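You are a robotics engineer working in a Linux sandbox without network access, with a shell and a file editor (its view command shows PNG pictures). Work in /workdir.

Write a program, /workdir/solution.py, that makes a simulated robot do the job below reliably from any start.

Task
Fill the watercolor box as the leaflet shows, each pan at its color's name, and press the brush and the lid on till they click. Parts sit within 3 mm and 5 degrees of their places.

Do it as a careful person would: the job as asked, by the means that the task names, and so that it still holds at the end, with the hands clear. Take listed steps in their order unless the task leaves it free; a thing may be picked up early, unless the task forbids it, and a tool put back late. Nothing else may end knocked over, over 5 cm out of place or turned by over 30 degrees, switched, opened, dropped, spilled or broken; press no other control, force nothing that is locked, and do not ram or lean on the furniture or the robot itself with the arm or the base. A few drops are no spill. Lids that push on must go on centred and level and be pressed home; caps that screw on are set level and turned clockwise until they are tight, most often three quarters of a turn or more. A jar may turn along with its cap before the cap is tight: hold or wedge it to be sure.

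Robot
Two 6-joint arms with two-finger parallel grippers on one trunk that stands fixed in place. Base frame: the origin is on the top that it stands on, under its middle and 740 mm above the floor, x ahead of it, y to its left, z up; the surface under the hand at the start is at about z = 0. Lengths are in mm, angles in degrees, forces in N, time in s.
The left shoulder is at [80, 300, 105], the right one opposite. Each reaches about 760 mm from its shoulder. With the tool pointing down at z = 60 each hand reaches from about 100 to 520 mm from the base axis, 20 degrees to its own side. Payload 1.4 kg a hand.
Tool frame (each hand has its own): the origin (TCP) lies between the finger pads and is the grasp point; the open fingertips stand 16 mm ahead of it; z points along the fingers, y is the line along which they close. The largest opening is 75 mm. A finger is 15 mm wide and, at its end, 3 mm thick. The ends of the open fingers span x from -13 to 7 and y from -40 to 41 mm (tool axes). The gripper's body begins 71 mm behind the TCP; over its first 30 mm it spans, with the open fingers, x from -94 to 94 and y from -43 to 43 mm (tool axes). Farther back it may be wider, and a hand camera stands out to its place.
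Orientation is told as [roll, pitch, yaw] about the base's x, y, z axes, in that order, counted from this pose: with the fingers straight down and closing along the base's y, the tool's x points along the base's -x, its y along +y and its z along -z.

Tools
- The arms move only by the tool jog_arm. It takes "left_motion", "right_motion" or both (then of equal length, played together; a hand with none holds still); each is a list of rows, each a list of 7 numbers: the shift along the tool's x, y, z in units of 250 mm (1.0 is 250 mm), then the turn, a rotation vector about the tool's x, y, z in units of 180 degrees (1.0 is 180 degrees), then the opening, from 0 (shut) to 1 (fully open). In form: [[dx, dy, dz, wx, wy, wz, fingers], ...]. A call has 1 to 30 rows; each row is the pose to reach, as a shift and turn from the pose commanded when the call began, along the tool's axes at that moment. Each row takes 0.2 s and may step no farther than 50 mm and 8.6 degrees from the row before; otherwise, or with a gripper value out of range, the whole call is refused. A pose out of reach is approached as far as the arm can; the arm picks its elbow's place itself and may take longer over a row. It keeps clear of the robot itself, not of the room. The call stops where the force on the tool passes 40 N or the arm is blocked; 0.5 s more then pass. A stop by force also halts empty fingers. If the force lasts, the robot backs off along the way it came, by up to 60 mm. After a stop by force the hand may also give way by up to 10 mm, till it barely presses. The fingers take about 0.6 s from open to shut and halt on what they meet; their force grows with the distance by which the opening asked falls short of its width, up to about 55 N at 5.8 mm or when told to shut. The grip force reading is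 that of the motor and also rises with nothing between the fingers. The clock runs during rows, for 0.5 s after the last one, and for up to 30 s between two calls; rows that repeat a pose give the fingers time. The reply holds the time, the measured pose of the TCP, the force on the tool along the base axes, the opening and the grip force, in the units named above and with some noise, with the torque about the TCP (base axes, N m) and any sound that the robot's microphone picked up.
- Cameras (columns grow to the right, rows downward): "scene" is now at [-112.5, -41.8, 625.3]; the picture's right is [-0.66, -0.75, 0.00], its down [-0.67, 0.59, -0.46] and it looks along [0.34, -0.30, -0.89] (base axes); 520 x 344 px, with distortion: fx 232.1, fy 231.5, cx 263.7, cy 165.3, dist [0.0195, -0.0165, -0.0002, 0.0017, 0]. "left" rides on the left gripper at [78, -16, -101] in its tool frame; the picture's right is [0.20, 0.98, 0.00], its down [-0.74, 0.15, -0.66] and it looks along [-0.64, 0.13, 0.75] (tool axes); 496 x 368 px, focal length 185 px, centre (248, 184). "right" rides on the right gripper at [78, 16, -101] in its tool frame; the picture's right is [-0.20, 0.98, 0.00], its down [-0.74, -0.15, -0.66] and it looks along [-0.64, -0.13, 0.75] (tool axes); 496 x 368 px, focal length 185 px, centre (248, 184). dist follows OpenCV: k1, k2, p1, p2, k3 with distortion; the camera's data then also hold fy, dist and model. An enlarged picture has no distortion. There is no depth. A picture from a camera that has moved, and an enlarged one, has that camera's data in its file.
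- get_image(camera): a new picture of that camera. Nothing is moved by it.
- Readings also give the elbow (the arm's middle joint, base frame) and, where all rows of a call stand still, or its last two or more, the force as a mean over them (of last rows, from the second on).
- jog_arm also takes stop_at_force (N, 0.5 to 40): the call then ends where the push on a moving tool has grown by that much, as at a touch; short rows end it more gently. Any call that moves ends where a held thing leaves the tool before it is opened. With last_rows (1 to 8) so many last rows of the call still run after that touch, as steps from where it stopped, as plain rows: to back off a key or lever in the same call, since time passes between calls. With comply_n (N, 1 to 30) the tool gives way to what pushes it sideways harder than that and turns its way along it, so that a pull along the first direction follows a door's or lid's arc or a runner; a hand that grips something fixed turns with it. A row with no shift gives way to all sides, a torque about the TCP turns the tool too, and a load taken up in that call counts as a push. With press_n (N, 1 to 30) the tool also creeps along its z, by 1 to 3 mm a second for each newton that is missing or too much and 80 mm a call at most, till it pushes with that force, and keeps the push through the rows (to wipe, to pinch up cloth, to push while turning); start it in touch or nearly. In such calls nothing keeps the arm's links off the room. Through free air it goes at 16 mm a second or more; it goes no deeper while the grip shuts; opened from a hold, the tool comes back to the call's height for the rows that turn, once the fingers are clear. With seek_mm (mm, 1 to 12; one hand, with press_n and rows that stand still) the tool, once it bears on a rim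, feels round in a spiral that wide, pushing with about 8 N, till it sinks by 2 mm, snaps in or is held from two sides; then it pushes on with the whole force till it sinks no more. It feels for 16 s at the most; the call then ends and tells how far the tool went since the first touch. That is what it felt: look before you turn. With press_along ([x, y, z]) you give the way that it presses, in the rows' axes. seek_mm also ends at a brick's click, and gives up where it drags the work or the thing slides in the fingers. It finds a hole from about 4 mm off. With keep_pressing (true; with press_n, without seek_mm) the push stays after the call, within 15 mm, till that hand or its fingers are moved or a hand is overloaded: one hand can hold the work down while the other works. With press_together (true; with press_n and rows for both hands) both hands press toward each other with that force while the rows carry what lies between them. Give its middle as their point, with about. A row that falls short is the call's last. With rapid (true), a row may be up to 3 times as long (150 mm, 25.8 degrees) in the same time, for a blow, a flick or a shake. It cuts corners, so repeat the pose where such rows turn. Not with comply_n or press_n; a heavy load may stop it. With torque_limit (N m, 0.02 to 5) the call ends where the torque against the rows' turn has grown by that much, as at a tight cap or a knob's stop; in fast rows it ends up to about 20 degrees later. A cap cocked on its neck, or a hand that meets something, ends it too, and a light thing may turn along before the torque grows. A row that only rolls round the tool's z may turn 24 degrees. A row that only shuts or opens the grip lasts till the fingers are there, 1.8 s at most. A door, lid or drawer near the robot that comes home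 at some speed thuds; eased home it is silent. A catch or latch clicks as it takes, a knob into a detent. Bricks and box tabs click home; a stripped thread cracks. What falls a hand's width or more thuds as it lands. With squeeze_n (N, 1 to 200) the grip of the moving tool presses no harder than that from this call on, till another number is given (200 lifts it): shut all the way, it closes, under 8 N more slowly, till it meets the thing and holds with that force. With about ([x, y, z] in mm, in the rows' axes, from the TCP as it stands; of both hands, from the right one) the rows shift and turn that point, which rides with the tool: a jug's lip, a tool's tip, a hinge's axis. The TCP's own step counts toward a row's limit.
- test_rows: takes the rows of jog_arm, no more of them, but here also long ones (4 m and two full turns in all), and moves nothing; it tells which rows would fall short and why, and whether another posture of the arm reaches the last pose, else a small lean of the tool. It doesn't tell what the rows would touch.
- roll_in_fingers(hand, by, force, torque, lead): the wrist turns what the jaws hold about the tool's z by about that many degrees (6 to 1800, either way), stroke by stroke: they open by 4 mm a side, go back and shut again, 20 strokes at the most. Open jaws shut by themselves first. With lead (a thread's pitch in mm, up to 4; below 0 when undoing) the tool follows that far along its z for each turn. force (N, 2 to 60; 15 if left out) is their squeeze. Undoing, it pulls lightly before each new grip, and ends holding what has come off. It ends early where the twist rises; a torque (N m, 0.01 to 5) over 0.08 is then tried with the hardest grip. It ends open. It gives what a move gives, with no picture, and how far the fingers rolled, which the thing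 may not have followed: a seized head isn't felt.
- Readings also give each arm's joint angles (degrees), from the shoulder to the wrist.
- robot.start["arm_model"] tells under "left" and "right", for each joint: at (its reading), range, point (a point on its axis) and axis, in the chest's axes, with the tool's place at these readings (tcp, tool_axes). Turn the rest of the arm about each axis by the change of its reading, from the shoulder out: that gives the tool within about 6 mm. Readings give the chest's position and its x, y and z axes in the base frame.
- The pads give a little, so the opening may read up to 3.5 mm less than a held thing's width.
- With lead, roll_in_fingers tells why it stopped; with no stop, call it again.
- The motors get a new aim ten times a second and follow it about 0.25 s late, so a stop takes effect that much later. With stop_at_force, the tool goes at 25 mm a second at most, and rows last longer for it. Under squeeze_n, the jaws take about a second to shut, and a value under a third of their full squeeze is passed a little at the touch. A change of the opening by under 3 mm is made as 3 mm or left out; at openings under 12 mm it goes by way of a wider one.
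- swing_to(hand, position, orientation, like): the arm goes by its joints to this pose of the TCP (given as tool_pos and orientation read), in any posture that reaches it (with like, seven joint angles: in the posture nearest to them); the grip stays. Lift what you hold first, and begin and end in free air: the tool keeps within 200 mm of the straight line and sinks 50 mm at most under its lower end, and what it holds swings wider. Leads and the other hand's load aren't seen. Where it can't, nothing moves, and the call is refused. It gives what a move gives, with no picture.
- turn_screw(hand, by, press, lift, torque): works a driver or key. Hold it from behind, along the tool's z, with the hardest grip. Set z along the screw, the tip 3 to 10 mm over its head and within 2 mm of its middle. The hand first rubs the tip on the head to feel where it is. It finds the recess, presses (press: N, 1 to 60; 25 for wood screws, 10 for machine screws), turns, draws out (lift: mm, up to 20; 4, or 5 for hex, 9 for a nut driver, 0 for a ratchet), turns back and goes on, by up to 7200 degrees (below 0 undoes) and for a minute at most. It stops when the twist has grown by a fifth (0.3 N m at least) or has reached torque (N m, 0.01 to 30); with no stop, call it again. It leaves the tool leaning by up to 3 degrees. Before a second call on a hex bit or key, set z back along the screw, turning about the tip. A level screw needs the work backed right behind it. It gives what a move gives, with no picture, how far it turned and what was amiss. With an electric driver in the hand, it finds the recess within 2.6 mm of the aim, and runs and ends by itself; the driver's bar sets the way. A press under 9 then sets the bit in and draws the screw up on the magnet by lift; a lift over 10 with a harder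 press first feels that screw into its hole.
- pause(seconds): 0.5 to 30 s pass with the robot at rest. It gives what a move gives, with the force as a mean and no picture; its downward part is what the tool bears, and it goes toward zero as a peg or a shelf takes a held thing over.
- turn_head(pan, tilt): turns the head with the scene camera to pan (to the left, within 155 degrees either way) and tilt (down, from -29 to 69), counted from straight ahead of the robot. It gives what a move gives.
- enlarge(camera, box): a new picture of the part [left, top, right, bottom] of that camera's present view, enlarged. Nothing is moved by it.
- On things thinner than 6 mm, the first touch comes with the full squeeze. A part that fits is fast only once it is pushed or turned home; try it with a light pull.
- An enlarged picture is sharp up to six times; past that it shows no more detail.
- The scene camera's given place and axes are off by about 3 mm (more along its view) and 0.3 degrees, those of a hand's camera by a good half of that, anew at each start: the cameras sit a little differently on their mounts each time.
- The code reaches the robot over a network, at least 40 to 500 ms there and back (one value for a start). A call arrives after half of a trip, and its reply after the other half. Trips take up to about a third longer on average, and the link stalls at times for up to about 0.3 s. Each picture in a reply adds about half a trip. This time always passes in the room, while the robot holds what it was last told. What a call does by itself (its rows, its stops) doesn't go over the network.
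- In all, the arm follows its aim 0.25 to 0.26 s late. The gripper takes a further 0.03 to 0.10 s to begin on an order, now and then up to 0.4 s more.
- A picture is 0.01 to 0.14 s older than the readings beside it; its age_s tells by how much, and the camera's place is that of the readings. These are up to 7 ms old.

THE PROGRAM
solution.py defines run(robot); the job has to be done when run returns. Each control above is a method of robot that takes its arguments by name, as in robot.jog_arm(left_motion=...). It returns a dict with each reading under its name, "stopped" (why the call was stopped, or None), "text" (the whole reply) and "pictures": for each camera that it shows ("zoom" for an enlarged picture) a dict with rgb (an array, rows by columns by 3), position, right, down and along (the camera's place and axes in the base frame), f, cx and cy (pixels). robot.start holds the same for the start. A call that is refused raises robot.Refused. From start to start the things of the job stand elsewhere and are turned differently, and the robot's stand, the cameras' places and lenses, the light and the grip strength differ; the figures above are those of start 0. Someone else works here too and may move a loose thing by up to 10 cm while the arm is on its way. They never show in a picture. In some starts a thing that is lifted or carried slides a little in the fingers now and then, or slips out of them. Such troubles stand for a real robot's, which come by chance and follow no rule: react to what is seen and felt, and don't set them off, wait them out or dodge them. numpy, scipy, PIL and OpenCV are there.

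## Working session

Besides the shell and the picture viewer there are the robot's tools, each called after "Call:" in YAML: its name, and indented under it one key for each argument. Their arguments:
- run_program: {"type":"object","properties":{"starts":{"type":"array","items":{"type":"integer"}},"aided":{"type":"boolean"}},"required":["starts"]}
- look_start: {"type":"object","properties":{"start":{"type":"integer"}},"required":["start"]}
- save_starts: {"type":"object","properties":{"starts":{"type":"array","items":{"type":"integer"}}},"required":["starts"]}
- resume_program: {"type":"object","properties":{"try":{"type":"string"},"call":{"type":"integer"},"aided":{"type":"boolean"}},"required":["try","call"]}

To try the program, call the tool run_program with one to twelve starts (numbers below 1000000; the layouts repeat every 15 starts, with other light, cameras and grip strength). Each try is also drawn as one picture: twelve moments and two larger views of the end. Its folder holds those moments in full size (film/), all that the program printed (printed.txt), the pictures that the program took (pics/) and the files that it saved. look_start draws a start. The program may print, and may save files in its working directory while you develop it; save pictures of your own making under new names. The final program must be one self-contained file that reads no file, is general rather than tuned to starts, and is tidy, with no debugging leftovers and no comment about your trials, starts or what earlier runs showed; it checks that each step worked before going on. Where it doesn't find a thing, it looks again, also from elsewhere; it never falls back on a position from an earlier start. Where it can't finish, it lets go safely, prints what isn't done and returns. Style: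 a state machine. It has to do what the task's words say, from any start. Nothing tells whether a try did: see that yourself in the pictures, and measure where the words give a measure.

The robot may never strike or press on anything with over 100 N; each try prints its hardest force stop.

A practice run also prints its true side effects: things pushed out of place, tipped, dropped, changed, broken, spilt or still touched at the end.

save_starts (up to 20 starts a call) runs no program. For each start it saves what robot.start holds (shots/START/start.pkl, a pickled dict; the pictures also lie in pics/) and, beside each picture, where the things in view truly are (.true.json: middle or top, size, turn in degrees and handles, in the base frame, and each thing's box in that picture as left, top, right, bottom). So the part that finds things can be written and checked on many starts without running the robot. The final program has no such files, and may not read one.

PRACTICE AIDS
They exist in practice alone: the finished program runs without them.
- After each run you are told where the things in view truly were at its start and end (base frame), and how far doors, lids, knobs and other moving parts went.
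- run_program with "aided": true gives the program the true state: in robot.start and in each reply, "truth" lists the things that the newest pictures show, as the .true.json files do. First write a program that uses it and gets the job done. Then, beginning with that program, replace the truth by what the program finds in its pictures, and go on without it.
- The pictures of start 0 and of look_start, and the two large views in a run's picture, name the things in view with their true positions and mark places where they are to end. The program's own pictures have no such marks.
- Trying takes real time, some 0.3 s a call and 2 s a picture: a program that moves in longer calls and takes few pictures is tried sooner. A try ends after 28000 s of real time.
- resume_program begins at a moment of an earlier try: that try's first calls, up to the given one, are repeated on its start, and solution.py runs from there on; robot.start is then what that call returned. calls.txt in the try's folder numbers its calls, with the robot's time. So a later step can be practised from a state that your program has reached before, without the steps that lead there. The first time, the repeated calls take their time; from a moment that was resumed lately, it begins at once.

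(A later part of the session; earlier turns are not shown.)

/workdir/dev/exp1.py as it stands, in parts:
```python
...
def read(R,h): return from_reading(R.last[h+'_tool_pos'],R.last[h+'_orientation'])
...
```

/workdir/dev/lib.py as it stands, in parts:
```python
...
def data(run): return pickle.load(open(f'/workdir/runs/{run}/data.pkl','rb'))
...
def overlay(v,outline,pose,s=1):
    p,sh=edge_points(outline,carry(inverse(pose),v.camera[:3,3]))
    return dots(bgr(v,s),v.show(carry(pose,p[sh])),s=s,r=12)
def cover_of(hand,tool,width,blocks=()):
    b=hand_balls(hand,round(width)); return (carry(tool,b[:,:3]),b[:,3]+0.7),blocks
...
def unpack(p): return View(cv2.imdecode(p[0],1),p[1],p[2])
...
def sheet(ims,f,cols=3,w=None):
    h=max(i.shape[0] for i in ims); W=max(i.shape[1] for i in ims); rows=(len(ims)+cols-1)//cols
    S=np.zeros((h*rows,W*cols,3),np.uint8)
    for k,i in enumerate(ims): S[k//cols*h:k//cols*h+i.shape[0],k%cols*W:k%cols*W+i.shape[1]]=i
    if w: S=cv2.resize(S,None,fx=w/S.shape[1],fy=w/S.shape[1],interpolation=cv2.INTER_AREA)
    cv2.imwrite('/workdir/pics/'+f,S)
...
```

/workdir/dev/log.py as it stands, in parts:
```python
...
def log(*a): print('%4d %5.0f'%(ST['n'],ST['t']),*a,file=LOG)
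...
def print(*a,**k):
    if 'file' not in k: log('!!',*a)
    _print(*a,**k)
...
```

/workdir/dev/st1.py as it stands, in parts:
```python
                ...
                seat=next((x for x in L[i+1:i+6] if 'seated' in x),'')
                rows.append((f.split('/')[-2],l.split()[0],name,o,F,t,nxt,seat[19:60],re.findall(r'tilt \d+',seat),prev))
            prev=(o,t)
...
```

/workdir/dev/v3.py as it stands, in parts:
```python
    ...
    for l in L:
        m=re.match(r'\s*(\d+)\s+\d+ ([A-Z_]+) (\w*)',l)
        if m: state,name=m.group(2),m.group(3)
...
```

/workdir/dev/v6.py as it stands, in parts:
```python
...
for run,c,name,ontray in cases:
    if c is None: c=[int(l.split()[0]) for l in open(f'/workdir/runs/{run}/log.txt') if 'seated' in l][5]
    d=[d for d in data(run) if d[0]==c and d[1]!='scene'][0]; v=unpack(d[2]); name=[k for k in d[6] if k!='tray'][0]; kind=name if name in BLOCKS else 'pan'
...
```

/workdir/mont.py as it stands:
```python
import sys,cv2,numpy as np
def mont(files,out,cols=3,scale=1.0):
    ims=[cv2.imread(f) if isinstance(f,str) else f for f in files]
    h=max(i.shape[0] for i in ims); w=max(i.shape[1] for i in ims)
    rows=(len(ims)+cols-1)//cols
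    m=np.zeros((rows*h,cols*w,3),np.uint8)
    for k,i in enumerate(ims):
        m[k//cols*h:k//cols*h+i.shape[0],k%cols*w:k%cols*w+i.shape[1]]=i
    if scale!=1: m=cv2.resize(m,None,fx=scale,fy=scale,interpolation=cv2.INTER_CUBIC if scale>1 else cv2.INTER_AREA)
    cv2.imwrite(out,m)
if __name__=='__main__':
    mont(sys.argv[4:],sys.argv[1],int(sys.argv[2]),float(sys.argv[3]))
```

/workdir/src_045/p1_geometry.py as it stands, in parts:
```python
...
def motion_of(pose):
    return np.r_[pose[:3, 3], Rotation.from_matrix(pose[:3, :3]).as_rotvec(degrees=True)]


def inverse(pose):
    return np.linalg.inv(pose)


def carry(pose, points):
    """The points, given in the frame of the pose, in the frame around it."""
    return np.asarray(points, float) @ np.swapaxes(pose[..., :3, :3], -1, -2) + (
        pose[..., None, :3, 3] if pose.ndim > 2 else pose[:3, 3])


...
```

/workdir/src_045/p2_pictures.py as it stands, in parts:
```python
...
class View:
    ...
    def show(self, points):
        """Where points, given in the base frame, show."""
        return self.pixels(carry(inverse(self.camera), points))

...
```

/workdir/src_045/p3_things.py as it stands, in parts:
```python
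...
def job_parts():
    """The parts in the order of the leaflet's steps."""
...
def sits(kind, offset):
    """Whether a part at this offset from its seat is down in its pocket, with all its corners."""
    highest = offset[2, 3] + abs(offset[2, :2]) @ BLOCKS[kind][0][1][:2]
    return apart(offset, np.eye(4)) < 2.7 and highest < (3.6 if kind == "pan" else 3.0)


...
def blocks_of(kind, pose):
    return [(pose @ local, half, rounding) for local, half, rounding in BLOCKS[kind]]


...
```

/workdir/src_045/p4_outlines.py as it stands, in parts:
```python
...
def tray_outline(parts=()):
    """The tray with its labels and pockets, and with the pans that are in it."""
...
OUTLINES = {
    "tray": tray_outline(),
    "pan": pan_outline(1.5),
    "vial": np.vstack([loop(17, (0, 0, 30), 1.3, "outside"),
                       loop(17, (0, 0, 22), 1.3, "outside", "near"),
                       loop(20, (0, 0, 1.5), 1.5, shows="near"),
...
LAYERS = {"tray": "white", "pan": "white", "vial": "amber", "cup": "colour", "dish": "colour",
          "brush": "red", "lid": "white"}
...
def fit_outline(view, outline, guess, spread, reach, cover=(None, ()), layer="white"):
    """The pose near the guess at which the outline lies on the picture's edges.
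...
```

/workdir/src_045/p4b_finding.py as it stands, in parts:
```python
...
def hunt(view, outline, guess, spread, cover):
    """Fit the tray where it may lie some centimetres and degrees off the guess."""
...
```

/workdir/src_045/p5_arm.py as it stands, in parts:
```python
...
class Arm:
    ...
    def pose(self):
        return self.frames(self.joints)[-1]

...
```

View /workdir/pics/a.png

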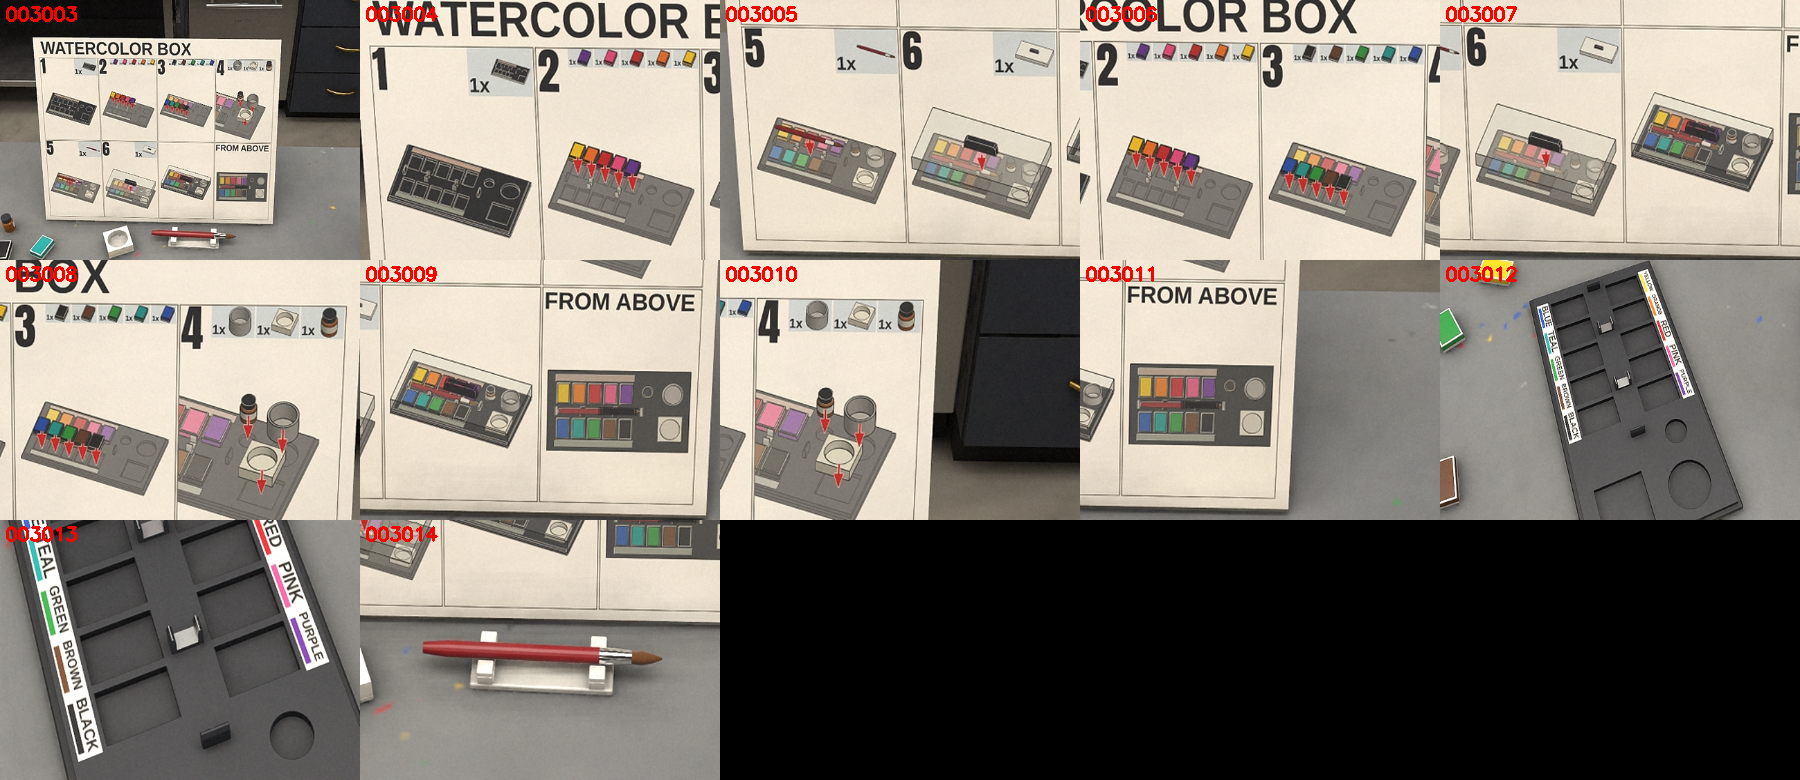

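```bash
cd /workdir; for f in runs/045_*/log.txt; do grep RELEASE $f | awk '{printf "%s ",substr($4,1,4)}'; echo; done; cat src/p4b_finding.py
```

```text
oran pink yell red purp teal brow blue gree blac vial dish cup brus lid 
oran pink yell red purp teal brow blue gree blac vial dish cup brus lid 
oran pink yell red purp teal brow blue gree blac vial dish cup brus lid 
oran pink yell red purp teal brow blue gree blac vial dish cup brus lid 
oran pink yell red purp teal brow blue gree blac vial dish cup brus lid 
oran pink yell red purp teal brow blue gree blac vial dish cup brus lid 
oran pink yell red purp teal brow blue gree blac vial dish cup brus lid 
oran pink yell red purp teal brow blue gree blac vial dish cup brus lid 
oran pink yell red purp teal brow blue gree blac vial dish cup brus lid 
oran pink yell red purp teal brow blue gree blac vial dish cup brus lid 
oran pink yell red purp teal brow blue gree blac vial dish cup brus lid 
oran pink yell red purp teal brow blue gree blac vial dish cup brus lid 
# ---------------------------------------------------------------------------------------------
# Finding things on the table
# ---------------------------------------------------------------------------------------------

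def features(view, table):
    """Maps from 0 to 1 of what a picture shows; table is the colour of the bare top."""
    white, shades = view.layer("white", 0.6), view.layer("colour", 0.6) / np.sqrt(table + 5)
    least, most = shades.min(2), shades.max(2)
    square = np.ones((5, 5), np.uint8)
    edges = cv2.morphologyEx(white, cv2.MORPH_GRADIENT, square[2:, 2:])
    maps = {
        "line": cv2.morphologyEx(white, cv2.MORPH_TOPHAT, square),
        "edge": edges / 0.8,
        "light": (least - 1.03) / 0.12,
        "dark": (0.93 - most) / 0.12,
        "red": (shades[..., 0] - shades[..., 1] - 0.04) / 0.12,
        "vivid": (most - least - 0.15) / 0.1,
        "bare": np.min([(0.1 - most + least) / 0.04, (0.25 - abs(least - 0.97)) / 0.08,
                        (0.8 - edges) / 0.4], 0),
    }
    return {name: np.clip(image, 0, 1, out=image) for name, image in maps.items()}


def ring(size, step):
    return loop(size, (0, 0, 0), step)[:, :2]


def patch(size, at, step):
    return grid(*[np.arange(step - s, s, 2 * step) / 2 for s in size]) + at


@dataclass
class Pattern:
    """How a kind of thing looks from above."""
    kind: str
    step: float
    yaws: range
    count: int  # how many of the likeliest places to look into
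    share: float  # of its edges, how many have to show there
    marks: list  # features, each with the height and the points at which it shows


PATTERNS = [
    Pattern("tray", 5, range(0, 360, 5), 3, 0.6, [
        ("dark", DECK, patch((250, 20), (0, 0), 5)),
        ("dark", DECK, np.vstack([patch((90, 10), (80, y), 5) for y in (58, -58)])),
        ("not dark", DECK, patch((140, 10), (-44, 58), 5)),
        ("not dark", DECK, patch((140, 10), (-44, -58), 5)), ("bare", 7, ring((295, 175), 5))]),
    Pattern("pan", 1.5, range(0, 180, 10), 16, 0.48, [
        ("line", 14, side) for side in np.split(ring((22.5, 34.5), 1.15), [20, 50, 70])] + [
        ("not line", 14, patch((12, 24), (0, 0), 1.5))]),
    Pattern("pan", 2.5, range(0, 180, 12), 12, 0.45, [
        ("vivid", 14, patch((17.5, 30), (0, 0), 2.5)), ("not vivid", 14, ring((30, 42), 2.5))]),
    Pattern("vial", 2, range(1), 6, 0.55, [
        ("dark", 30, ring(11, 2)), ("red", 18, ring(18, 2)), ("bare", 15, ring(56, 2))]),
    Pattern("dish", 2, range(0, 90, 10), 4, 0.7, [
        ("light", 18, side) for side in np.split(ring((40, 40), 2), 4)] + [
        ("bare", 9, ring((70, 70), 3))]),
    Pattern("brush", 2.5, range(0, 180, 4), 4, 0.55, [
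        ("red", BRUSH_AXIS, patch((50, 5), (x, 0), 2.5)) for x in (-27, 27)] + [
        ("not red", BRUSH_AXIS, patch((100, 5), (0, y), 2.5)) for y in (12, -12)]),
    Pattern("cup", 1.5, range(1), 14, 0.4, [
        ("edge", 28, arc) for arc in np.array_split(ring(35, 1.5), 4)] + [
        ("bare", 14, ring(76, 3))]),
    Pattern("lid", 3, range(0, 180, 6), 5, 0.65, [
        ("dark", 50, patch((30, 9), (x, 0), 3)) for x in (-17, 17)] + [
        ("bare", 50, side) for side in np.split(ring((104, 60), 4), [26, 41, 67])]),
]


def likely_poses(view, maps, free, pattern, area):
    """The level poses in an area (two corners) at which the picture looks most like a pattern."""
    plans = []
    xs, ys = (np.arange(low, high, pattern.step) for low, high in np.transpose(area))
    for name, z, _ in pattern.marks:
        pixels = view.show(np.stack(np.meshgrid(xs, ys, z, indexing="ij"), -1)[:, :, 0])
        values, negated = sample(maps[name.split()[-1]], pixels), name.startswith("not")
        unseen = np.float32(0.6 if negated or name == "bare" else 0.1)
        plans.append(np.where(sample(free, pixels) * view.holds(pixels),
                              1 - values if negated else values, unseen))
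    best, yaws = np.zeros((2, len(xs), len(ys)), np.float32)
    for yaw in pattern.yaws:
        scores = 1.0
        for plan, (_, _, points) in zip(plans, pattern.marks):
            cells = np.round(points @ turn(Z, yaw)[:2, :2].T / pattern.step).astype(int)
            half = abs(cells).max(0)
            kernel = np.zeros(2 * half + 1, np.float32)
            np.add.at(kernel, tuple((cells + half).T), 1 / len(cells))
            scores = scores * cv2.filter2D(plan, -1, kernel)
        yaws[scores > best] = yaw
        best = np.maximum(best, scores)
    poses, near = [], int(22 / pattern.step)
    while len(poses) < pattern.count and best.max() > 0.1:
        i, j = np.unravel_index(best.argmax(), best.shape)
        poses.append(flat(xs[i], ys[j], yaws[i, j]))
        best[max(i - near, 0):i + near, max(j - near, 0):j + near] = 0
    if pattern.kind == "brush":  # only its red part was looked for, which lies off its middle
        return [pose @ flat(x, 0, yaw, BRUSH_AXIS) for pose in poses
                for x, yaw in ((19, 0), (-19, 180))]
    return poses


def settle(view, kind, pose, reach, twist, spread, cover, outline=None):
    """Fit a thing that lies within reach (mm) and twist (degrees) of the pose."""
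    outline, layer = OUTLINES[kind] if outline is None else outline, LAYERS[kind]
    scale = view.focal / np.linalg.norm((view.camera - pose)[:3, 3])
    step = max(reach / 9, 1.0, 1.3 / scale)
    turns = int(np.radians(twist) * abs(outline[:, :2]).max() / step / 1.5 + 0.7)
    shifts = np.linspace(-reach, reach, 2 * int(reach / step) + 1)
    yaws = np.linspace(-twist, twist, 2 * turns + 1) * (turns > 0)
    poses = pose @ flat(*grid(shifts, shifts, yaws).T)
    contrasts = outline_contrast(view, outline[::1 + len(outline) // 120], poses,
                                 float(np.clip(round(step * scale / 1.5), 1, 4)), layer)
    fits = []
    for _ in range(1 + int(reach / 10)):
        best = poses[contrasts.argmax()]
        contrasts[np.hypot(*(poses - best)[:, :2, 3].T) < 2.5 * step] = -1
        fits.append(fit_outline(view, outline, best, spread, 1.5 * step, cover, layer))
    fit = best_of(fits)
    if kind == "brush":  # the wrong way round, it has no brown bristles beyond a bare ferrule
        points = carry(fit.pose, grid((47, 63), (0,), (3,)))
        ferrule, bristles = sample(view.layer("red"), view.show(points))
        fit.share *= 1.0 if bristles > ferrule + 0.5 else 0.7
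    return fit


def hunt(view, outline, guess, spread, cover):
    """Fit the tray where it may lie some centimetres and degrees off the guess."""
    chance, best = np.random.default_rng(0), Fit(guess, 0.0, 0.0, None)
    for scale, blur in ((1, 4), (1, 3), (0.5, 3), (0.3, 2)):
        poses = best.pose @ nudge(chance.normal(size=(750, 6)) * scale * spread)
        contrasts = outline_contrast(view, outline[::1 + len(outline) // 120], poses, blur)
        fits = [fit_outline(view, outline, pose, 1.5 * spread, 8, cover)
                for pose in poses[np.argsort(-contrasts)[:3]]]
        best = best_of([best] + [fit for fit in fits if all(
            abs(motion_of(inverse(guess) @ fit.pose) / spread)[2:5] < 4)])
        if best.share > 0.7:
            break
    return best


def rummage(view, kind, guess, cover, taken):
    """Fit a part that lies in any way near a guess, but not at the points that are taken."""
    outline, layer, chance = OUTLINES[kind], LAYERS[kind], np.random.default_rng(0)
    scale, middle = view.focal / np.linalg.norm((view.camera - guess)[:3, 3]), BLOCKS[kind][0][0]
    poses = (guess @ middle)[None]
    for count, spread, blur in ((40000, (20, 20, 8, 40, 40, 60), 1.2),
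                                (200, (4, 4, 4, 14, 14, 10), 1), (100, (2, 2, 4, 8, 8, 6), 0.6)):
        motions = chance.normal(size=(count, 6)) * spread * chance.uniform(0.1, 1, (count, 1))
        poses = (poses[:, None] @ nudge(motions)).reshape(-1, 4, 4)
        poses = poses[cdist(poses[:, :3, 3], taken).min(1) > 15]
        contrasts = outline_contrast(view, outline[::1 + len(outline) // 60],
                                     poses @ inverse(middle), blur * scale, layer)
        poses = poses[np.argsort(-contrasts)[:60]]
    return best_of(fit_outline(view, outline, pose @ inverse(middle), (3, 3, 3, 8, 8, 8), 2, cover,
                               layer) for pose in poses[:30:3])


# The red, green and blue light that each paint gives back, counted in that of the bare top.
PAINTS = {
    "yellow": (3.41, 2.47, 0.09), "orange": (3.25, 0.87, 0.11), "red": (2.53, 0.07, 0.10),
    "pink": (3.15, 0.38, 1.14), "purple": (0.72, 0.20, 1.53), "blue": (0.11, 0.44, 2.13),
    "teal": (0.07, 1.52, 1.50), "green": (0.16, 1.41, 0.26), "brown": (0.73, 0.32, 0.17),
    "black": (0.11, 0.10, 0.11),
}


def paint_of(view, pose, table):
    """The name of the paint in the pan at this pose, or None if it is like none of them."""
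    pixels = view.show(carry(pose, grid(np.linspace(-7, 7, 5), np.linspace(-12, 12, 7), (14,))))
    gains, glares = grid(np.linspace(0.75, 1.27, 5), (0, 0.04, 0.1, 0.17, 0.25, 0.35)).T[..., None]
    lights = np.array(list(PAINTS.values()))[:, None] * gains + glares
    misses = np.minimum(table * lights ** (1 / 2.2), 254) - np.median(sample(view.rgb, pixels), 0)
    misses = np.linalg.norm(misses, axis=-1).min(1) / table.mean()
    return list(PAINTS)[misses.argmin()] if misses.min() < 0.25 else None


def find_leaflet(view, free, cover):
    """The fit of the leaflet's sheet: bright paper with darker things around it."""
    paper = features(view, ground_colour(view, (300, 0), 240, free))["light"]
    face, inner, outer = (
        carry(LEAFLET_SHEET @ shift(0, LEAFLET_HEIGHT / 2), np.pad(points, ((0, 0), (0, 1))))
        for points in (patch((400, 280), (0, 0), 45), ring((385, 265), 30), ring((455, 335), 30)))

    def score(poses):
        total = 0
        for points, weight, level in ((face, 1, 0.5), (inner, 1.5, 0.5), (outer, -1, 0.25)):
            pixels = view.show(carry(poses, points))
            seen = sample(free, pixels) * view.holds(pixels)
            total = total + weight * (seen * (sample(paper, pixels) - level)).mean(1)
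        return total

    def fit(pose):
        return fit_outline(view, OUTLINES["leaflet"], pose, (20, 20, 3, 2, 2, 5), 22, cover)

    def merit(found):
        return found.share ** 2 * found.sight + score(found.pose[None])[0] / 3

    poses = flat(*grid(np.arange(200, 901, 25), np.arange(-700, 701, 25), np.arange(0, 360, 8)).T)
    poses = poses[(poses[:, :3, 1] * poses[:, :3, 3]).sum(1) > -60]  # those that face the robot
    scores = np.concatenate([score(part) for part in np.array_split(poses, 30)])
    best = max(map(fit, poses[np.argsort(-scores)[:30]]), key=merit)
    for motion in np.random.default_rng(0).normal(size=(60, 6)) * (15, 15, 8, 4, 3, 3):
        if best.share < 0.9:  # it may stand askew
            best = max(best, fit(best.pose @ nudge(motion)), key=merit)
    return best
```

```bash
cd /workdir; cat src/p8_plans.py src/p5_arm.py
```

```text
# ---------------------------------------------------------------------------------------------
# Plans
# ---------------------------------------------------------------------------------------------

BETWEEN_ARMS = shift(230)  # a place that both hands reach with ease


@dataclass
class Plan:
    """How a thing is taken, and where to: to its seat, or to a spot on the table."""
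    cost: float
    arm: Arm
    grip: Grip
    twin: np.ndarray  # the turn of the thing that the grip refers to
    goal_twin: np.ndarray  # the same at the goal
    spot: np.ndarray = None
    hold: Fit = None  # how the thing was first seen to lie in the fingers


def best_plan(arm, kind, taking, leaving, spot=None):
    """The plan with the least cost, from the costs of all grips at both ends."""
    options, turns = grips(kind), holds(kind)
    costs = taking.min(1) + leaving.min(1) + [grip.cost for grip in options]
    i = costs.argmin()
    return Plan(costs[i], arm, options[i], turns[taking[i].argmin()], turns[leaving[i].argmin()],
                spot)


def cheapest(plans):
    return min((plan for plan in plans if plan.cost < np.inf),
               key=lambda plan: plan.cost, default=None)


def resting_places(bench, part, arms):
    """Poses on the bare table for a part, first those that these arms reach with most ease."""
    spots = bench.bare_spots(np.hypot(*BLOCKS[part.kind][0][1][:2]) + 18)
    effort = sum(abs(np.hypot(*(spots - arm_base(arm.hand)[:3, 3])[:, :2].T) - 300) for arm in arms)
    chosen = []
    for spot in spots[np.argsort(effort)]:
        if len(chosen) < 6 and all(np.linalg.norm(spot - other) > 50 for other in chosen):
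            chosen.append(spot)
    return [flat(*spot[:2], yaw, BRUSH_RADIUS * (part.kind == "brush")) for spot in chosen
            for yaw in ((0,) if part.kind in ROUND else (0, 60, 120))]


def plan_to_seat(bench, part, working):
    """A plan that seats the part; else one that sets it down where another grip can; or None."""
    kind, rooms = part.kind, {arm: bench.room(arm, part, other=PARKED) for arm in bench.arms}
    taking = {arm: grip_costs(room, kind, part.pose, 12, 1, part.barred, holds)
              + 3 * (arm is not working) for arm, room in rooms.items()}
    # At the seat, the camera has to see the tray's labels; far out, an arm makes no small moves.
    seat = bench.tray.pose @ part.seat
    behind = (inverse(tools_for(kind, part.seat, twins)) @ (*LABELS_MIDDLE, 1))[..., 0]
    seating = {arm: grip_costs(room, kind, seat, 4, 0.3) + np.maximum(behind - 40, 0) / 20
               + (max(apart(seat, arm_base(arm.hand)) - 400, 0) / 45) ** 2
               for arm, room in rooms.items()}
    plans = [best_plan(arm, kind, taking[arm], seating[arm]) for arm in bench.arms]
    pairs = [(taking[a].min() + seating[b].min() + 3 * (a is not b), a, b)
             for a, b in itertools.product(bench.arms, repeat=2)]
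    least, first, second = min(pairs, key=lambda pair: pair[0])
    if min(plan.cost for plan in plans) > 14 and least < np.inf and part.moves < 4:
        for spot in resting_places(bench, part, (first, second)):
            there = {arm: grip_costs(rooms[arm], kind, spot, 12, 3) for arm in {first, second}}
            plans.append(best_plan(first, kind, taking[first], there[first], spot))
            onward = best_plan(second, kind, there[second], seating[second]).cost
            plans[-1].cost += 4 + onward * (1 if onward < 12 else np.inf)
    return cheapest(plans)


def stretch_to(pose):
    """How far a pose lies from the nearer arm's base."""
    return min(apart(pose, arm_base(hand)) for hand in SIDE)


def plan_to_draw_in(bench, working):
    """A plan that slides the tray to where the hands get at it with more ease; or None."""
    def effort(pose):
        return max(stretch_to(pose), 340) + apart(pose, BETWEEN_ARMS) / 2

    tray, plans = bench.tray, []
    spots = [spot for spot in bench.slides(tray) if effort(spot) < effort(tray.pose) - 55]
    spots = sorted(spots, key=effort)[:40:4]
    for arm in bench.arms:
        room = bench.room(arm, tray, other=PARKED)
        taking = grip_costs(room, "tray", tray.pose, 12, 1, tray.barred) + (arm is not working)
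        room = bench.room(arm, tray, *bench.seated(), other=PARKED)
        for spot in spots:
            sliding = np.max([grip_costs(room, "tray", pose, 12, 1)
                              for pose in between(tray.pose, spot, 100)], 0)
            plans.append(best_plan(arm, "tray", taking, sliding, spot))
            plans[-1].cost += effort(spot) / 15
    return cheapest(plans)


@dataclass
class Stroke:
    """How the shut fingertips move a thing along a way."""
    cost: float
    arm: Arm
    tool: np.ndarray
    way: np.ndarray

    @property
    def hover(self):
        return shift(z=12) @ self.tool @ shift(z=-20)

    def rows(self):
        """The read poses for coming down on a top, bearing on it, moving and easing off."""
        length = np.linalg.norm(self.way)
        count = int(length / 6) + 1
        pushes = np.r_[0, 0, 0, np.linspace(0, 1, 7), np.ones(count + 1), 0.75, 0.5, 0.25, 0, 0, 0]
        heights = np.r_[12, 6, np.zeros(count + 13) - 2, 6, 14]
        shares = np.clip((np.arange(len(pushes)) - 9) / count, 0, 1)
        poses = [shift(*self.way * share + (0, 0, height)) @ self.tool
                 for share, height in zip(shares, heights)]
        pulls = np.outer(shares > 0, 2 * self.way / length)
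        return self.arm.bearing(poses, pushes[:, None] * (pulls + (0, 0, -8)))


def pointing(arm, points, leans, rolls):
    """For each point and each lean and roll, the tool's pose with its lowest corner there."""
    base, (x, y, z) = arm_base(arm.hand), points.T[..., None]
    tools = (flat(x, y, np.degrees(np.arctan2(y - base[1, 3], x - base[0, 3])), z)
             @ turn(Y, -leans) @ turn(Z, rolls) @ DOWN)
    back = np.sign(tools[..., 2, :3].round(2)) * (5, 3, FINGER_REACH)
    tools[..., :3, 3] += (tools[..., :3, :3] @ back[..., None])[..., 0]
    return tools


def best_stroke(bench, arm, points, costs, way):
    """The easiest stroke from one of these points on the lid, each of which has its cost."""
    # The fingertips get a hold only while they lean by less than 45 degrees.
    leans, rolls = grid((0, 15, 25, 33, 38, 41, 43), (90, -90, 112, -112)).T
    lid, balls = bench.parts[-1], hand_balls(arm.hand, 0)
    tools = pointing(arm, points, leans, rolls)
    coming = bench.room(arm, other=PARKED).cost_of(
        np.array([Stroke(0, arm, tools, way).hover, shift(z=12) @ tools]), balls, 0)
    moving = bench.room(arm, lid, other=PARKED).cost_of(
        np.array([shift(*way * share) @ tools for share in (0, 0.5, 1)]), balls, 4)
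    unseen = (inverse(tools) @ (*lid.middle, 1))[..., 0] > 30  # the handle, by the hand's camera
    costs = (costs[:, None] + coming / 2 + moving + 3 * unseen + (leans / 25) ** 2
             + np.maximum(leans - 38, 0) ** 2 / 3 + nearness(arm, tools, lid.barred, 5))
    return Stroke(costs.min(), arm, tools.reshape(-1, 4, 4)[costs.argmin()], way)


def plan_to_pull(bench, lid):
    """A stroke on the lid's top toward a place where a hand can grip its handle; or None."""
    rooms = [bench.room(arm, lid, other=PARKED) for arm in bench.arms]
    ease, slides = np.array([[grip.cost] for grip in grips("lid")]), bench.slides(lid)
    goals = (pose for pose in slides
             if any((grip_costs(room, "lid", pose, 12, 5) + ease).min() < 3.5 for room in rooms))
    nearest = sorted(slides, key=stretch_to)
    spots = grid(*[np.outer((1, -1), sizes).ravel()
                   for sizes in ((20, 45, 70, 90, 105, 114), (12, 35, 46, 53, 59))], (LID_TOP,))
    spots = spots[(abs(spots[:, :2]) > (60, 30)).any(1)]
    points, insets = carry(lid.pose, spots), (BLOCKS["lid"][0][1] - abs(spots))[:, :2]
    for goal in itertools.chain(itertools.islice(goals, 0, 40, 8), nearest[:3]):
        whole = (goal - lid.pose)[:3, 3]
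        length = np.linalg.norm(whole)
        levers = abs(np.cross(points - lid.pose[:3, 3], whole)[:, 2]) / max(length, 1)
        costs = levers / 40 + ((np.maximum(30 - insets, 0) / 8) ** 2).sum(1)
        for most in (130, 60) if length > 20 else ():
            way = whole * min(1.1, most / length)
            stroke = cheapest(best_stroke(bench, arm, points, costs, way) for arm in bench.arms)
            if stroke is not None:
                return stroke
    return None


def plan_to_shove(bench):
    """A stroke that pushes the leaflet back by about 30 mm, from low on its sheet; or None."""
    leaflet, strokes = levelled(bench.leaflet.pose), []
    spots, way = grid(np.arange(-160, 161, 20), (-15,), (36,)), 66 * leaflet[:3, 1]
    leans, rolls = grid((0, 15, 30, 45, 55), np.arange(-105, 106, 35)).T
    for arm in bench.arms:
        tools, balls = pointing(arm, carry(leaflet, spots), leans, rolls), hand_balls(arm.hand, 0)
        coming = np.array([Stroke(0, arm, tools, way).hover, tools, shift(*way / 5) @ tools])
        costs = (bench.room(arm, other=PARKED).cost_of(coming, balls, 1) + abs(spots[:, :1]) / 40
                 + bench.room(arm, bench.leaflet, other=PARKED).cost_of(
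                     np.array([shift(*way) @ tools]), balls, 4) + (leans / 40) ** 2)
        strokes.append(Stroke(costs.min(), arm, tools.reshape(-1, 4, 4)[costs.argmin()], way))
    return cheapest(strokes)
# ---------------------------------------------------------------------------------------------
# The arms
# ---------------------------------------------------------------------------------------------

class Trouble(Exception):
    """A step did not work."""


class Listener:
    """Passes calls on to the robot, and counts the catches that are heard to take and to let go."""

    def __init__(self, robot):
        self.robot, self.start, self.Refused = robot, robot.start, robot.Refused
        self.catches = 0

    def __getattr__(self, name):
        def call(**arguments):
            reply = getattr(self.robot, name)(**arguments)
            heard = " ".join(re.findall(r"^heard.*", reply["text"], re.MULTILINE))
            for sound in re.findall(r"snap|click|pop", heard):
                self.catches = max(self.catches + (-1 if sound == "pop" else 1), 0)
            return reply
        return call


# The doubt in an arm's errors: its base's shift and tilt, its joints' offsets, and how far they
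# give for each N m of weight.
ERROR_SPREADS = np.array([8, 8, 6, 1, 1.3] + [1.5, 1.5, 1.5, 2.5, 2, 3] + [0.1, 0.2, 0.6, 1.2])
STIFFNESS = np.array([280.0, 280.0, 155.0, 14.0, 14.0, 11.0])  # of the joints, in N m a radian
ROW_UNITS = np.array([250.0] * 3 + [180.0] * 3)
LINK_MASSES = ((1.2, (0, 0, 132)), (1.0, (-55, 0, 125)), (0.45, (0, 0, 55)), (0.4, (0, 0, 10)),
               (0.6, (8, 0, 80)))


def weight_torques(hand, joints):
    """The torques that the arm's own weight puts on the second to the fifth joint."""
    frames = joint_frames(hand, joints)
    torques, mass, moment = [], 0.0, 0.0
    for i in range(5, 0, -1):
        link_mass, middle = LINK_MASSES[i - 1]
        mass += link_mass
        moment = moment + link_mass * (frames[i] @ (*middle, 1))
        lever, axis = moment - mass * frames[i][..., 3], frames[i][..., JOINT_AXES[i]]
        torques.append((lever[..., 0] * axis[..., 1] - lever[..., 1] * axis[..., 0]) * 0.00981)
    return np.stack(torques[:0:-1], -1)


class Arm:
    """An arm with a model of how far its readings are off. Poses are true, postures are read."""

    def __init__(self, robot, hand):
        self.robot, self.hand = robot, hand
        self.forget()
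        self.load = None  # the part that the fingers hold
        self.held = None  # its pose in the tool's frame
        self.opening = OPENING  # as last asked for
        self.note(robot.start)
        self.told_mount = inverse(self.read_pose) @ View.of(robot.start["pictures"][hand]).camera
        self.mount = self.told_mount

    def forget(self):
        self.errors, self.knowledge = np.zeros(len(ERROR_SPREADS)), np.diag(ERROR_SPREADS ** -2)
        self.looks = 0  # how many it has learned from
        self.taught = False  # it has been to the tray to learn

    def find_fingertips(self):
        """Correct the camera's mount by where the fingertips show, unless that is done."""
        if self.mount is self.told_mount:
            view = self.look(carry(self.pose, [(0, 0, 8)]), 2.5)
            view.camera = self.mount
            fit = fit_outline(view, finger_outline(self.width), np.eye(4), [2] * 3 + [0.01] * 3, 4)
            if fit.share > 0.75:
                self.mount = inverse(fit.pose) @ self.mount

    def note(self, reply):
        turned = Rotation.from_euler("xyz", reply[self.hand + "_orientation"], degrees=True)
        self.read_pose = nudge([*reply[self.hand + "_tool_pos"], *turned.as_rotvec(True)]) @ DOWN
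        self.joints = joints_for(self.hand, self.read_pose)
        self.width = float(reply[self.hand + "_width"])

    def slips(self, joints, errors):
        """The true place of the base, and by how much the joints differ from their readings."""
        base = arm_base(self.hand)
        offsets = errors[5:11] + np.zeros(np.shape(joints))
        offsets[..., 1:5] += errors[11:] * weight_torques(self.hand, joints)
        return base @ nudge([*errors[:5], 0]) @ inverse(base), offsets

    def frames(self, joints, errors=None):
        base, offsets = self.slips(joints, self.errors if errors is None else errors)
        return [base @ frame for frame in joint_frames(self.hand, joints + offsets)]

    @property
    def pose(self):
        return self.frames(self.joints)[-1]

    @property
    def load_pose(self):
        return self.pose @ self.held

    def balls(self, joints=None):
        frames = self.frames(self.joints if joints is None else joints)
        return body_balls(frames, hand_balls(self.hand, round(self.width)))

    def posture_for(self, pose):
        base, _ = self.slips(self.joints, self.errors)
        true = joints_for(self.hand, inverse(base) @ pose)
        return true - self.slips(true - self.errors[5:11], self.errors)[1]

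    def learn(self, seen, expected, spread):
        """Improve the model from a thing that seems to be at seen and is known to be at expected.

        Returns where the thing seems to be by the new model.
        """
        held = inverse(self.pose) @ seen
        root = np.linalg.cholesky(self.knowledge).T

        def misfit(errors):
            off = motion_of(inverse(expected) @ self.frames(self.joints, errors)[-1] @ held)
            return np.r_[off / spread, root @ (errors - self.errors)]

        found = least_squares(misfit, self.errors, method="lm")
        self.errors, self.knowledge = found.x, found.jac.T @ found.jac
        self.looks += 1
        return self.pose @ held

    def look(self, points=None, zoom=1.0):
        """A picture of the hand camera; with a zoom, of the part around these points."""
        if zoom == 1:
            picture = self.robot.get_image(camera=self.hand)["pictures"][self.hand]
        else:
            whole = View.of(self.robot.start["pictures"][self.hand])
            whole.camera, half = self.pose @ self.mount, whole.size / zoom / 2
            middle = np.clip(whole.show(points).mean(0), half, whole.size - half)
            box = [int(round(edge)) for edge in (*(middle - half), *(middle + half))]
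            picture = self.robot.enlarge(camera=self.hand, box=box)["pictures"]["zoom"]
        view = View.of(picture)
        self.read_pose = view.camera @ inverse(self.told_mount)
        self.joints = joints_for(self.hand, self.read_pose)
        view.camera = self.pose @ self.mount
        return view

    def play(self, poses, opening=None, **options):
        """Send one row for each of these read poses. Returns the last reply."""
        self.opening = self.opening if opening is None else float(np.clip(opening, 0, OPENING))
        start = self.read_pose
        for first in range(0, len(poses), 20):
            rows = [[*(motion_of(inverse(start) @ pose) / ROW_UNITS).tolist(),
                     self.opening / OPENING] for pose in poses[first:first + 20]]
            reply = self.robot.jog_arm(**{self.hand + "_motion": rows}, **options)
            self.note(reply)
            if reply["stopped"]:
                break
            start = poses[first + len(rows) - 1]
        return reply

    def follow(self, postures, opening=None):
        reply = self.play(tool_pose(self.hand, postures), opening)
        if reply["stopped"]:
            raise Trouble(f"the {self.hand} arm was stopped: {reply['stopped']}")

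    def postures_for(self, poses):
        postures = self.posture_for(np.array(poses))
        if joint_room(postures).min() < -1:
            raise Trouble(f"the {self.hand} arm does not reach there")
        return postures

    def trace(self, poses, opening=None):
        """Go through these poses, one for each row."""
        return self.play(tool_pose(self.hand, self.postures_for(poses)), opening)

    def slide(self, *poses, step=12.0, opening=None):
        """Go through poses nearby, on straight lines."""
        rows = []
        for start, end in zip((self.pose, *poses), poses):
            rows += between(start, end, step)
        return self.trace(rows, opening)

    def arrive(self, pose, tolerance):
        """Go to a pose nearby, and make up for stopping short; gives how far off the hand is."""
        for _ in range(3):
            self.slide(pose, step=7)
            off = np.linalg.norm((self.pose - pose)[:3, 3])
            if off < tolerance:
                break
        return off

    def bearing(self, poses, forces):
        """The poses to ask for, so that the fingertips push with these forces at those given.

        The joints are soft: each has to be sent as much farther as it gives under the force.
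        """
        postures = self.postures_for(poses)
        frames = joint_frames(self.hand, postures)
        tips = carry(frames[-1], [(0, 0, FINGER_REACH - 3)])[:, 0]
        torques = [(frame[:, :3, axis] * np.cross(tips - frame[:, :3, 3], forces)).sum(1) / 1000
                   for frame, axis in zip(frames, JOINT_AXES)]
        return tool_pose(self.hand, postures + np.degrees(np.transpose(torques) / STIFFNESS))

    def rest(self):
        """Give the arm time to stop swaying, which its readings don't show."""
        self.note(self.robot.pause(seconds=1.5))

    def set_fingers(self, opening, **options):
        return self.play([self.read_pose], opening, **options)


def between(start, end, step):
    """Poses on the straight way from start to end, without the first."""
    motion = motion_of(inverse(start) @ end)
    count = int(max(np.linalg.norm(motion[:3]) / step, np.linalg.norm(motion[3:]) / 4)) + 1
    return [start @ nudge(motion * (i + 1) / count) for i in range(count)]


def spaced(hand, postures):
    """Postures on the way through the given ones, near enough to each other to be rows."""
    steps = []
    for start, end in zip(postures, postures[1:]):
        fine = tool_pose(hand, np.linspace(start, end, 21))
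        moves = [motion_of(inverse(a) @ b) for a, b in zip(fine, fine[1:])]
        fastest = np.linalg.norm(np.reshape(moves, (20, 2, 3)), axis=-1).max(0) * 20
        count = int(max(fastest[0] / 35, fastest[1] / 7.5, abs(end - start).max() / 7.5)) + 1
        steps.append(np.linspace(start, end, count + 1)[1:])
    return np.vstack(steps)
```

```bash
cd /workdir/dev; cat > v8.py <<'EOF'
from lib import *
import os,re
kind=sys.argv[1]; runs=sorted(os.path.basename(r) for p in sys.argv[2:] for r in glob.glob(f'/workdir/runs/{p}*'))
ims=[]
for run in runs:
    L=open(f'/workdir/runs/{run}/log.txt').read().splitlines(); name=None; D=None
    for i,l in enumerate(L):
        m=re.match(r'\s*(\d+)\s+\d+ ([A-Z_]+) (\w*)',l)
        if m: name=m.group(3)
        if ' seated ' in l and name==kind:
            n=int(l.split()[0]); D=D or data(run)
            d=[d for d in D if d[0]==n and d[1]!='scene'][0]; t=[d for d in D if d[0]<n and d[1]!='scene'][-1]
            v=unpack(d[2]); vt=unpack(t[2]); parts=job_parts(); P=next(p for p in parts if p.name==kind)
            for p in parts[:parts.index(P)+1]: p.done=True
            cov=cover_of(d[1],d[3],d[4])
            fr=hunt(vt,tray_outline(parts),d[6]['tray'],np.array([5,5,2,.7,.7,1.]),cov)
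            g=fr.pose@P.seat; cover=(cov[0],blocks_of('tray',fr.pose)[:1])
            f=fit_outline(v,OUTLINES[P.kind],g,(2,2,2,3,3,2),2.5,cover,LAYERS[P.kind])
            print(run,n,'tray %.2f'%fr.share,'direct %.2f/%.2f'%(f.share,f.sight),motion_of(inverse(g)@f.pose).round(1),sits(P.kind,inverse(g)@f.pose),'|',l[19:66],re.findall(r'\] (\[[^\]]*\]) true',l),re.findall(r'tilt \d+',l))
            im=overlay(v,OUTLINES[P.kind],f.pose,1); c=v.show(carry(g,(0,0,15))).astype(int); h=int(36*v.focal/np.linalg.norm((v.camera-g)[:3,3]))
            im=cv2.getRectSubPix(im,(2*h,2*h),tuple(map(float,c))); im=cv2.resize(im,(260,260),interpolation=cv2.INTER_CUBIC)
            cv2.putText(im,f'{run[9:]}@{n} {f.share:.2f}',(3,14),0,.5,(0,255,255),1); ims.append(im)
sheet(ims,'a.png',6)
EOF
python3 v8.py vial 045 041_start48 041_start50
```

```text
041_start48 342 tray 0.82 direct 0.41/0.81 [ 0.7 -0.8  0.8 -1.8 -0.1  0. ] True |  0.50 [ 0.4 -0.2  5.5 -0.1 -0.5 -0.1] [-5.6 -1. ['[-5.6 -1.5 -2.2]'] ['tilt 66']
041_start48 345 tray 0.78 direct 0.24/0.81 [-0.7 -0.6 -0.3  1.1 -3.  -0.1] True |  0.30 [-0.1 -0.6 -0.5 -0.3  1.4  0.1] [-5.6 -1. ['[-5.6 -1.5 -2.2]'] ['tilt 66']
041_start50 391 tray 0.82 direct 0.29/0.80 [ 0.1  0.4  0.9  0.1  0.5 -0. ] True |  0.39 [-0.6 -0.6  1.  -0.6  3.4  0.1] [-1.6  6. ['[-1.6  6.8 -3.2]'] ['tilt 63']
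041_start50 394 tray 0.77 direct 0.29/0.80 [-0.8  0.6 -0.5 -1.6 -0.6  0. ] True |  0.36 [ 0.6  1.4  0.4 -0.6 -0.4 -0.1] [-1.6  6. ['[-1.6  6.8 -3.2]'] ['tilt 63']
045_start45 327 tray 0.85 direct 0.64/0.89 [ 1.3 -1.9 -0.7 -1.2 -0.7 -0.3] True |  0.75 [ 1.6 -3.3 -3.8 -4.7 -1.4  3.2] [ 0.   0. ['[ 0.   0.  -0.2]'] ['tilt 0']
045_start45 330 tray 0.82 direct 0.92/0.85 [ 0.7 -0.7  0.9 -0.3 -0.3  0.1] True |  0.94 [ 0.7 -0.6  0.7 -0.2 -0.3  0. ] [ 0.   0. ['[ 0.   0.  -0.2]'] ['tilt 0']
045_start46 369 tray 0.79 direct 0.94/0.81 [-0.1  0.9  0.3  0.3 -0.1  0. ] True |  0.94 [-0.1  0.9  0.4  0.2 -0.2 -0. ] [-0.7  0. ['[-0.7  0.7 -0.2]'] ['tilt 0']
045_start47 332 tray 0.60 direct 0.93/0.76 [-1.4  1.8 -1.7  1.   0.4  0. ] True |  0.90 [-1.4  1.9 -1.9  1.   0.4  0. ] [-0.5 -1. ['[-0.5 -1.  -0.2]'] ['tilt 0']
045_start49 424 tray 0.74 direct 0.79/0.79 [-0.3 -0.2  0.4  0.6  0.4  0. ] True |  0.83 [-0.3 -0.3  0.4  0.6  0.3  0. ] [ 0.6  0. ['[ 0.6  0.3 -0.2]'] ['tilt 0']
045_start51 340 tray 0.83 direct 0.75/0.79 [ 0.2  0.5  0.6  0.3  0.5 -0.1] True |  0.74 [ 0.3  0.5  0.8  0.2  0.6 -0.1] [-0.2  0. ['[-0.2  0.  -0.2]'] ['tilt 0']
045_start52 338 tray 0.69 direct 0.55/0.80 [-0.3  0.2  1.5 -0.4 -0.1 -0. ] True |  0.66 [ 1.5 -2.3 -7.1 -3.9 -3.2 -5.1] [-0.8  0. ['[-0.8  0.2 -0.2]'] ['tilt 0']
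045_start52 341 tray 0.72 direct 0.87/0.82 [-0.6 -0.1  0.  -0.2  1.3 -0.1] True |  0.87 [-0.7 -0.1 -0.  -0.1  1.5  0.1] [-0.8  0. ['[-0.8  0.2 -0.2]'] ['tilt 0']
045_start53 312 tray 0.72 direct 0.75/0.79 [ 0.6  0.3  0.   1.3 -1.3 -0.2] True |  0.79 [-0.5  1.4 -1.   2.4  1.4 -2. ] [-0.6 -0. ['[-0.6 -0.1 -0.2]'] ['tilt 0']
045_start54 308 tray 0.74 direct 0.81/0.78 [ 1.   0.5 -0.5 -0.4 -2.3 -0.2] True |  0.80 [ 1.3  1.  -1.2 -0.2 -2.9  5.8] [ 0.3  0. ['[ 0.3  0.2 -0.2]'] ['tilt 0']
045_start57 318 tray 0.84 direct 0.74/0.78 [-0.1  0.1 -0.3  0.  -0.1  0.1] True |  0.82 [-0.3  1.1 -1.3  0.9  0.5  5.7] [-0.8  0. ['[-0.8  0.8 -0.2]'] ['tilt 0']
045_start58 316 tray 0.91 direct 0.88/0.92 [-0.9  0.9  0.1  2.   3.  -0.5] True |  0.95 [ 0.8  1.8  0.7  3.5 -0.2  0.2] [ 1.1 -0. ['[ 1.1 -0.  -0.2]'] ['tilt 0']
045_start63 314 tray 0.66 direct 0.61/0.81 [ 0.5  0.1  0.8  0.2 -1.4 -0.1] True |  0.66 [-2.5 -1.1 -9.  -2.3  2.6  1.9] [-1.1 -0. ['[-1.1 -0.2 -0.2]'] ['tilt 0']
045_start63 317 tray 0.72 direct 0.79/0.82 [ 0.9  0.6 -0.3  1.4 -1.9 -0.2] True |  0.83 [ 0.9  0.6 -0.2  1.3 -1.9 -0.2] [-1.1 -0. ['[-1.1 -0.2 -0.2]'] ['tilt 0']
045_start65 382 tray 0.74 direct 0.72/0.79 [ 0.6  0.1  0.4  0.5  0.4 -0. ] True |  0.73 [ 0.5  0.1  0.3  0.6  0.6 -0. ] [ 0.8 -0. ['[ 0.8 -0.6 -0.2]'] ['tilt 0']
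```

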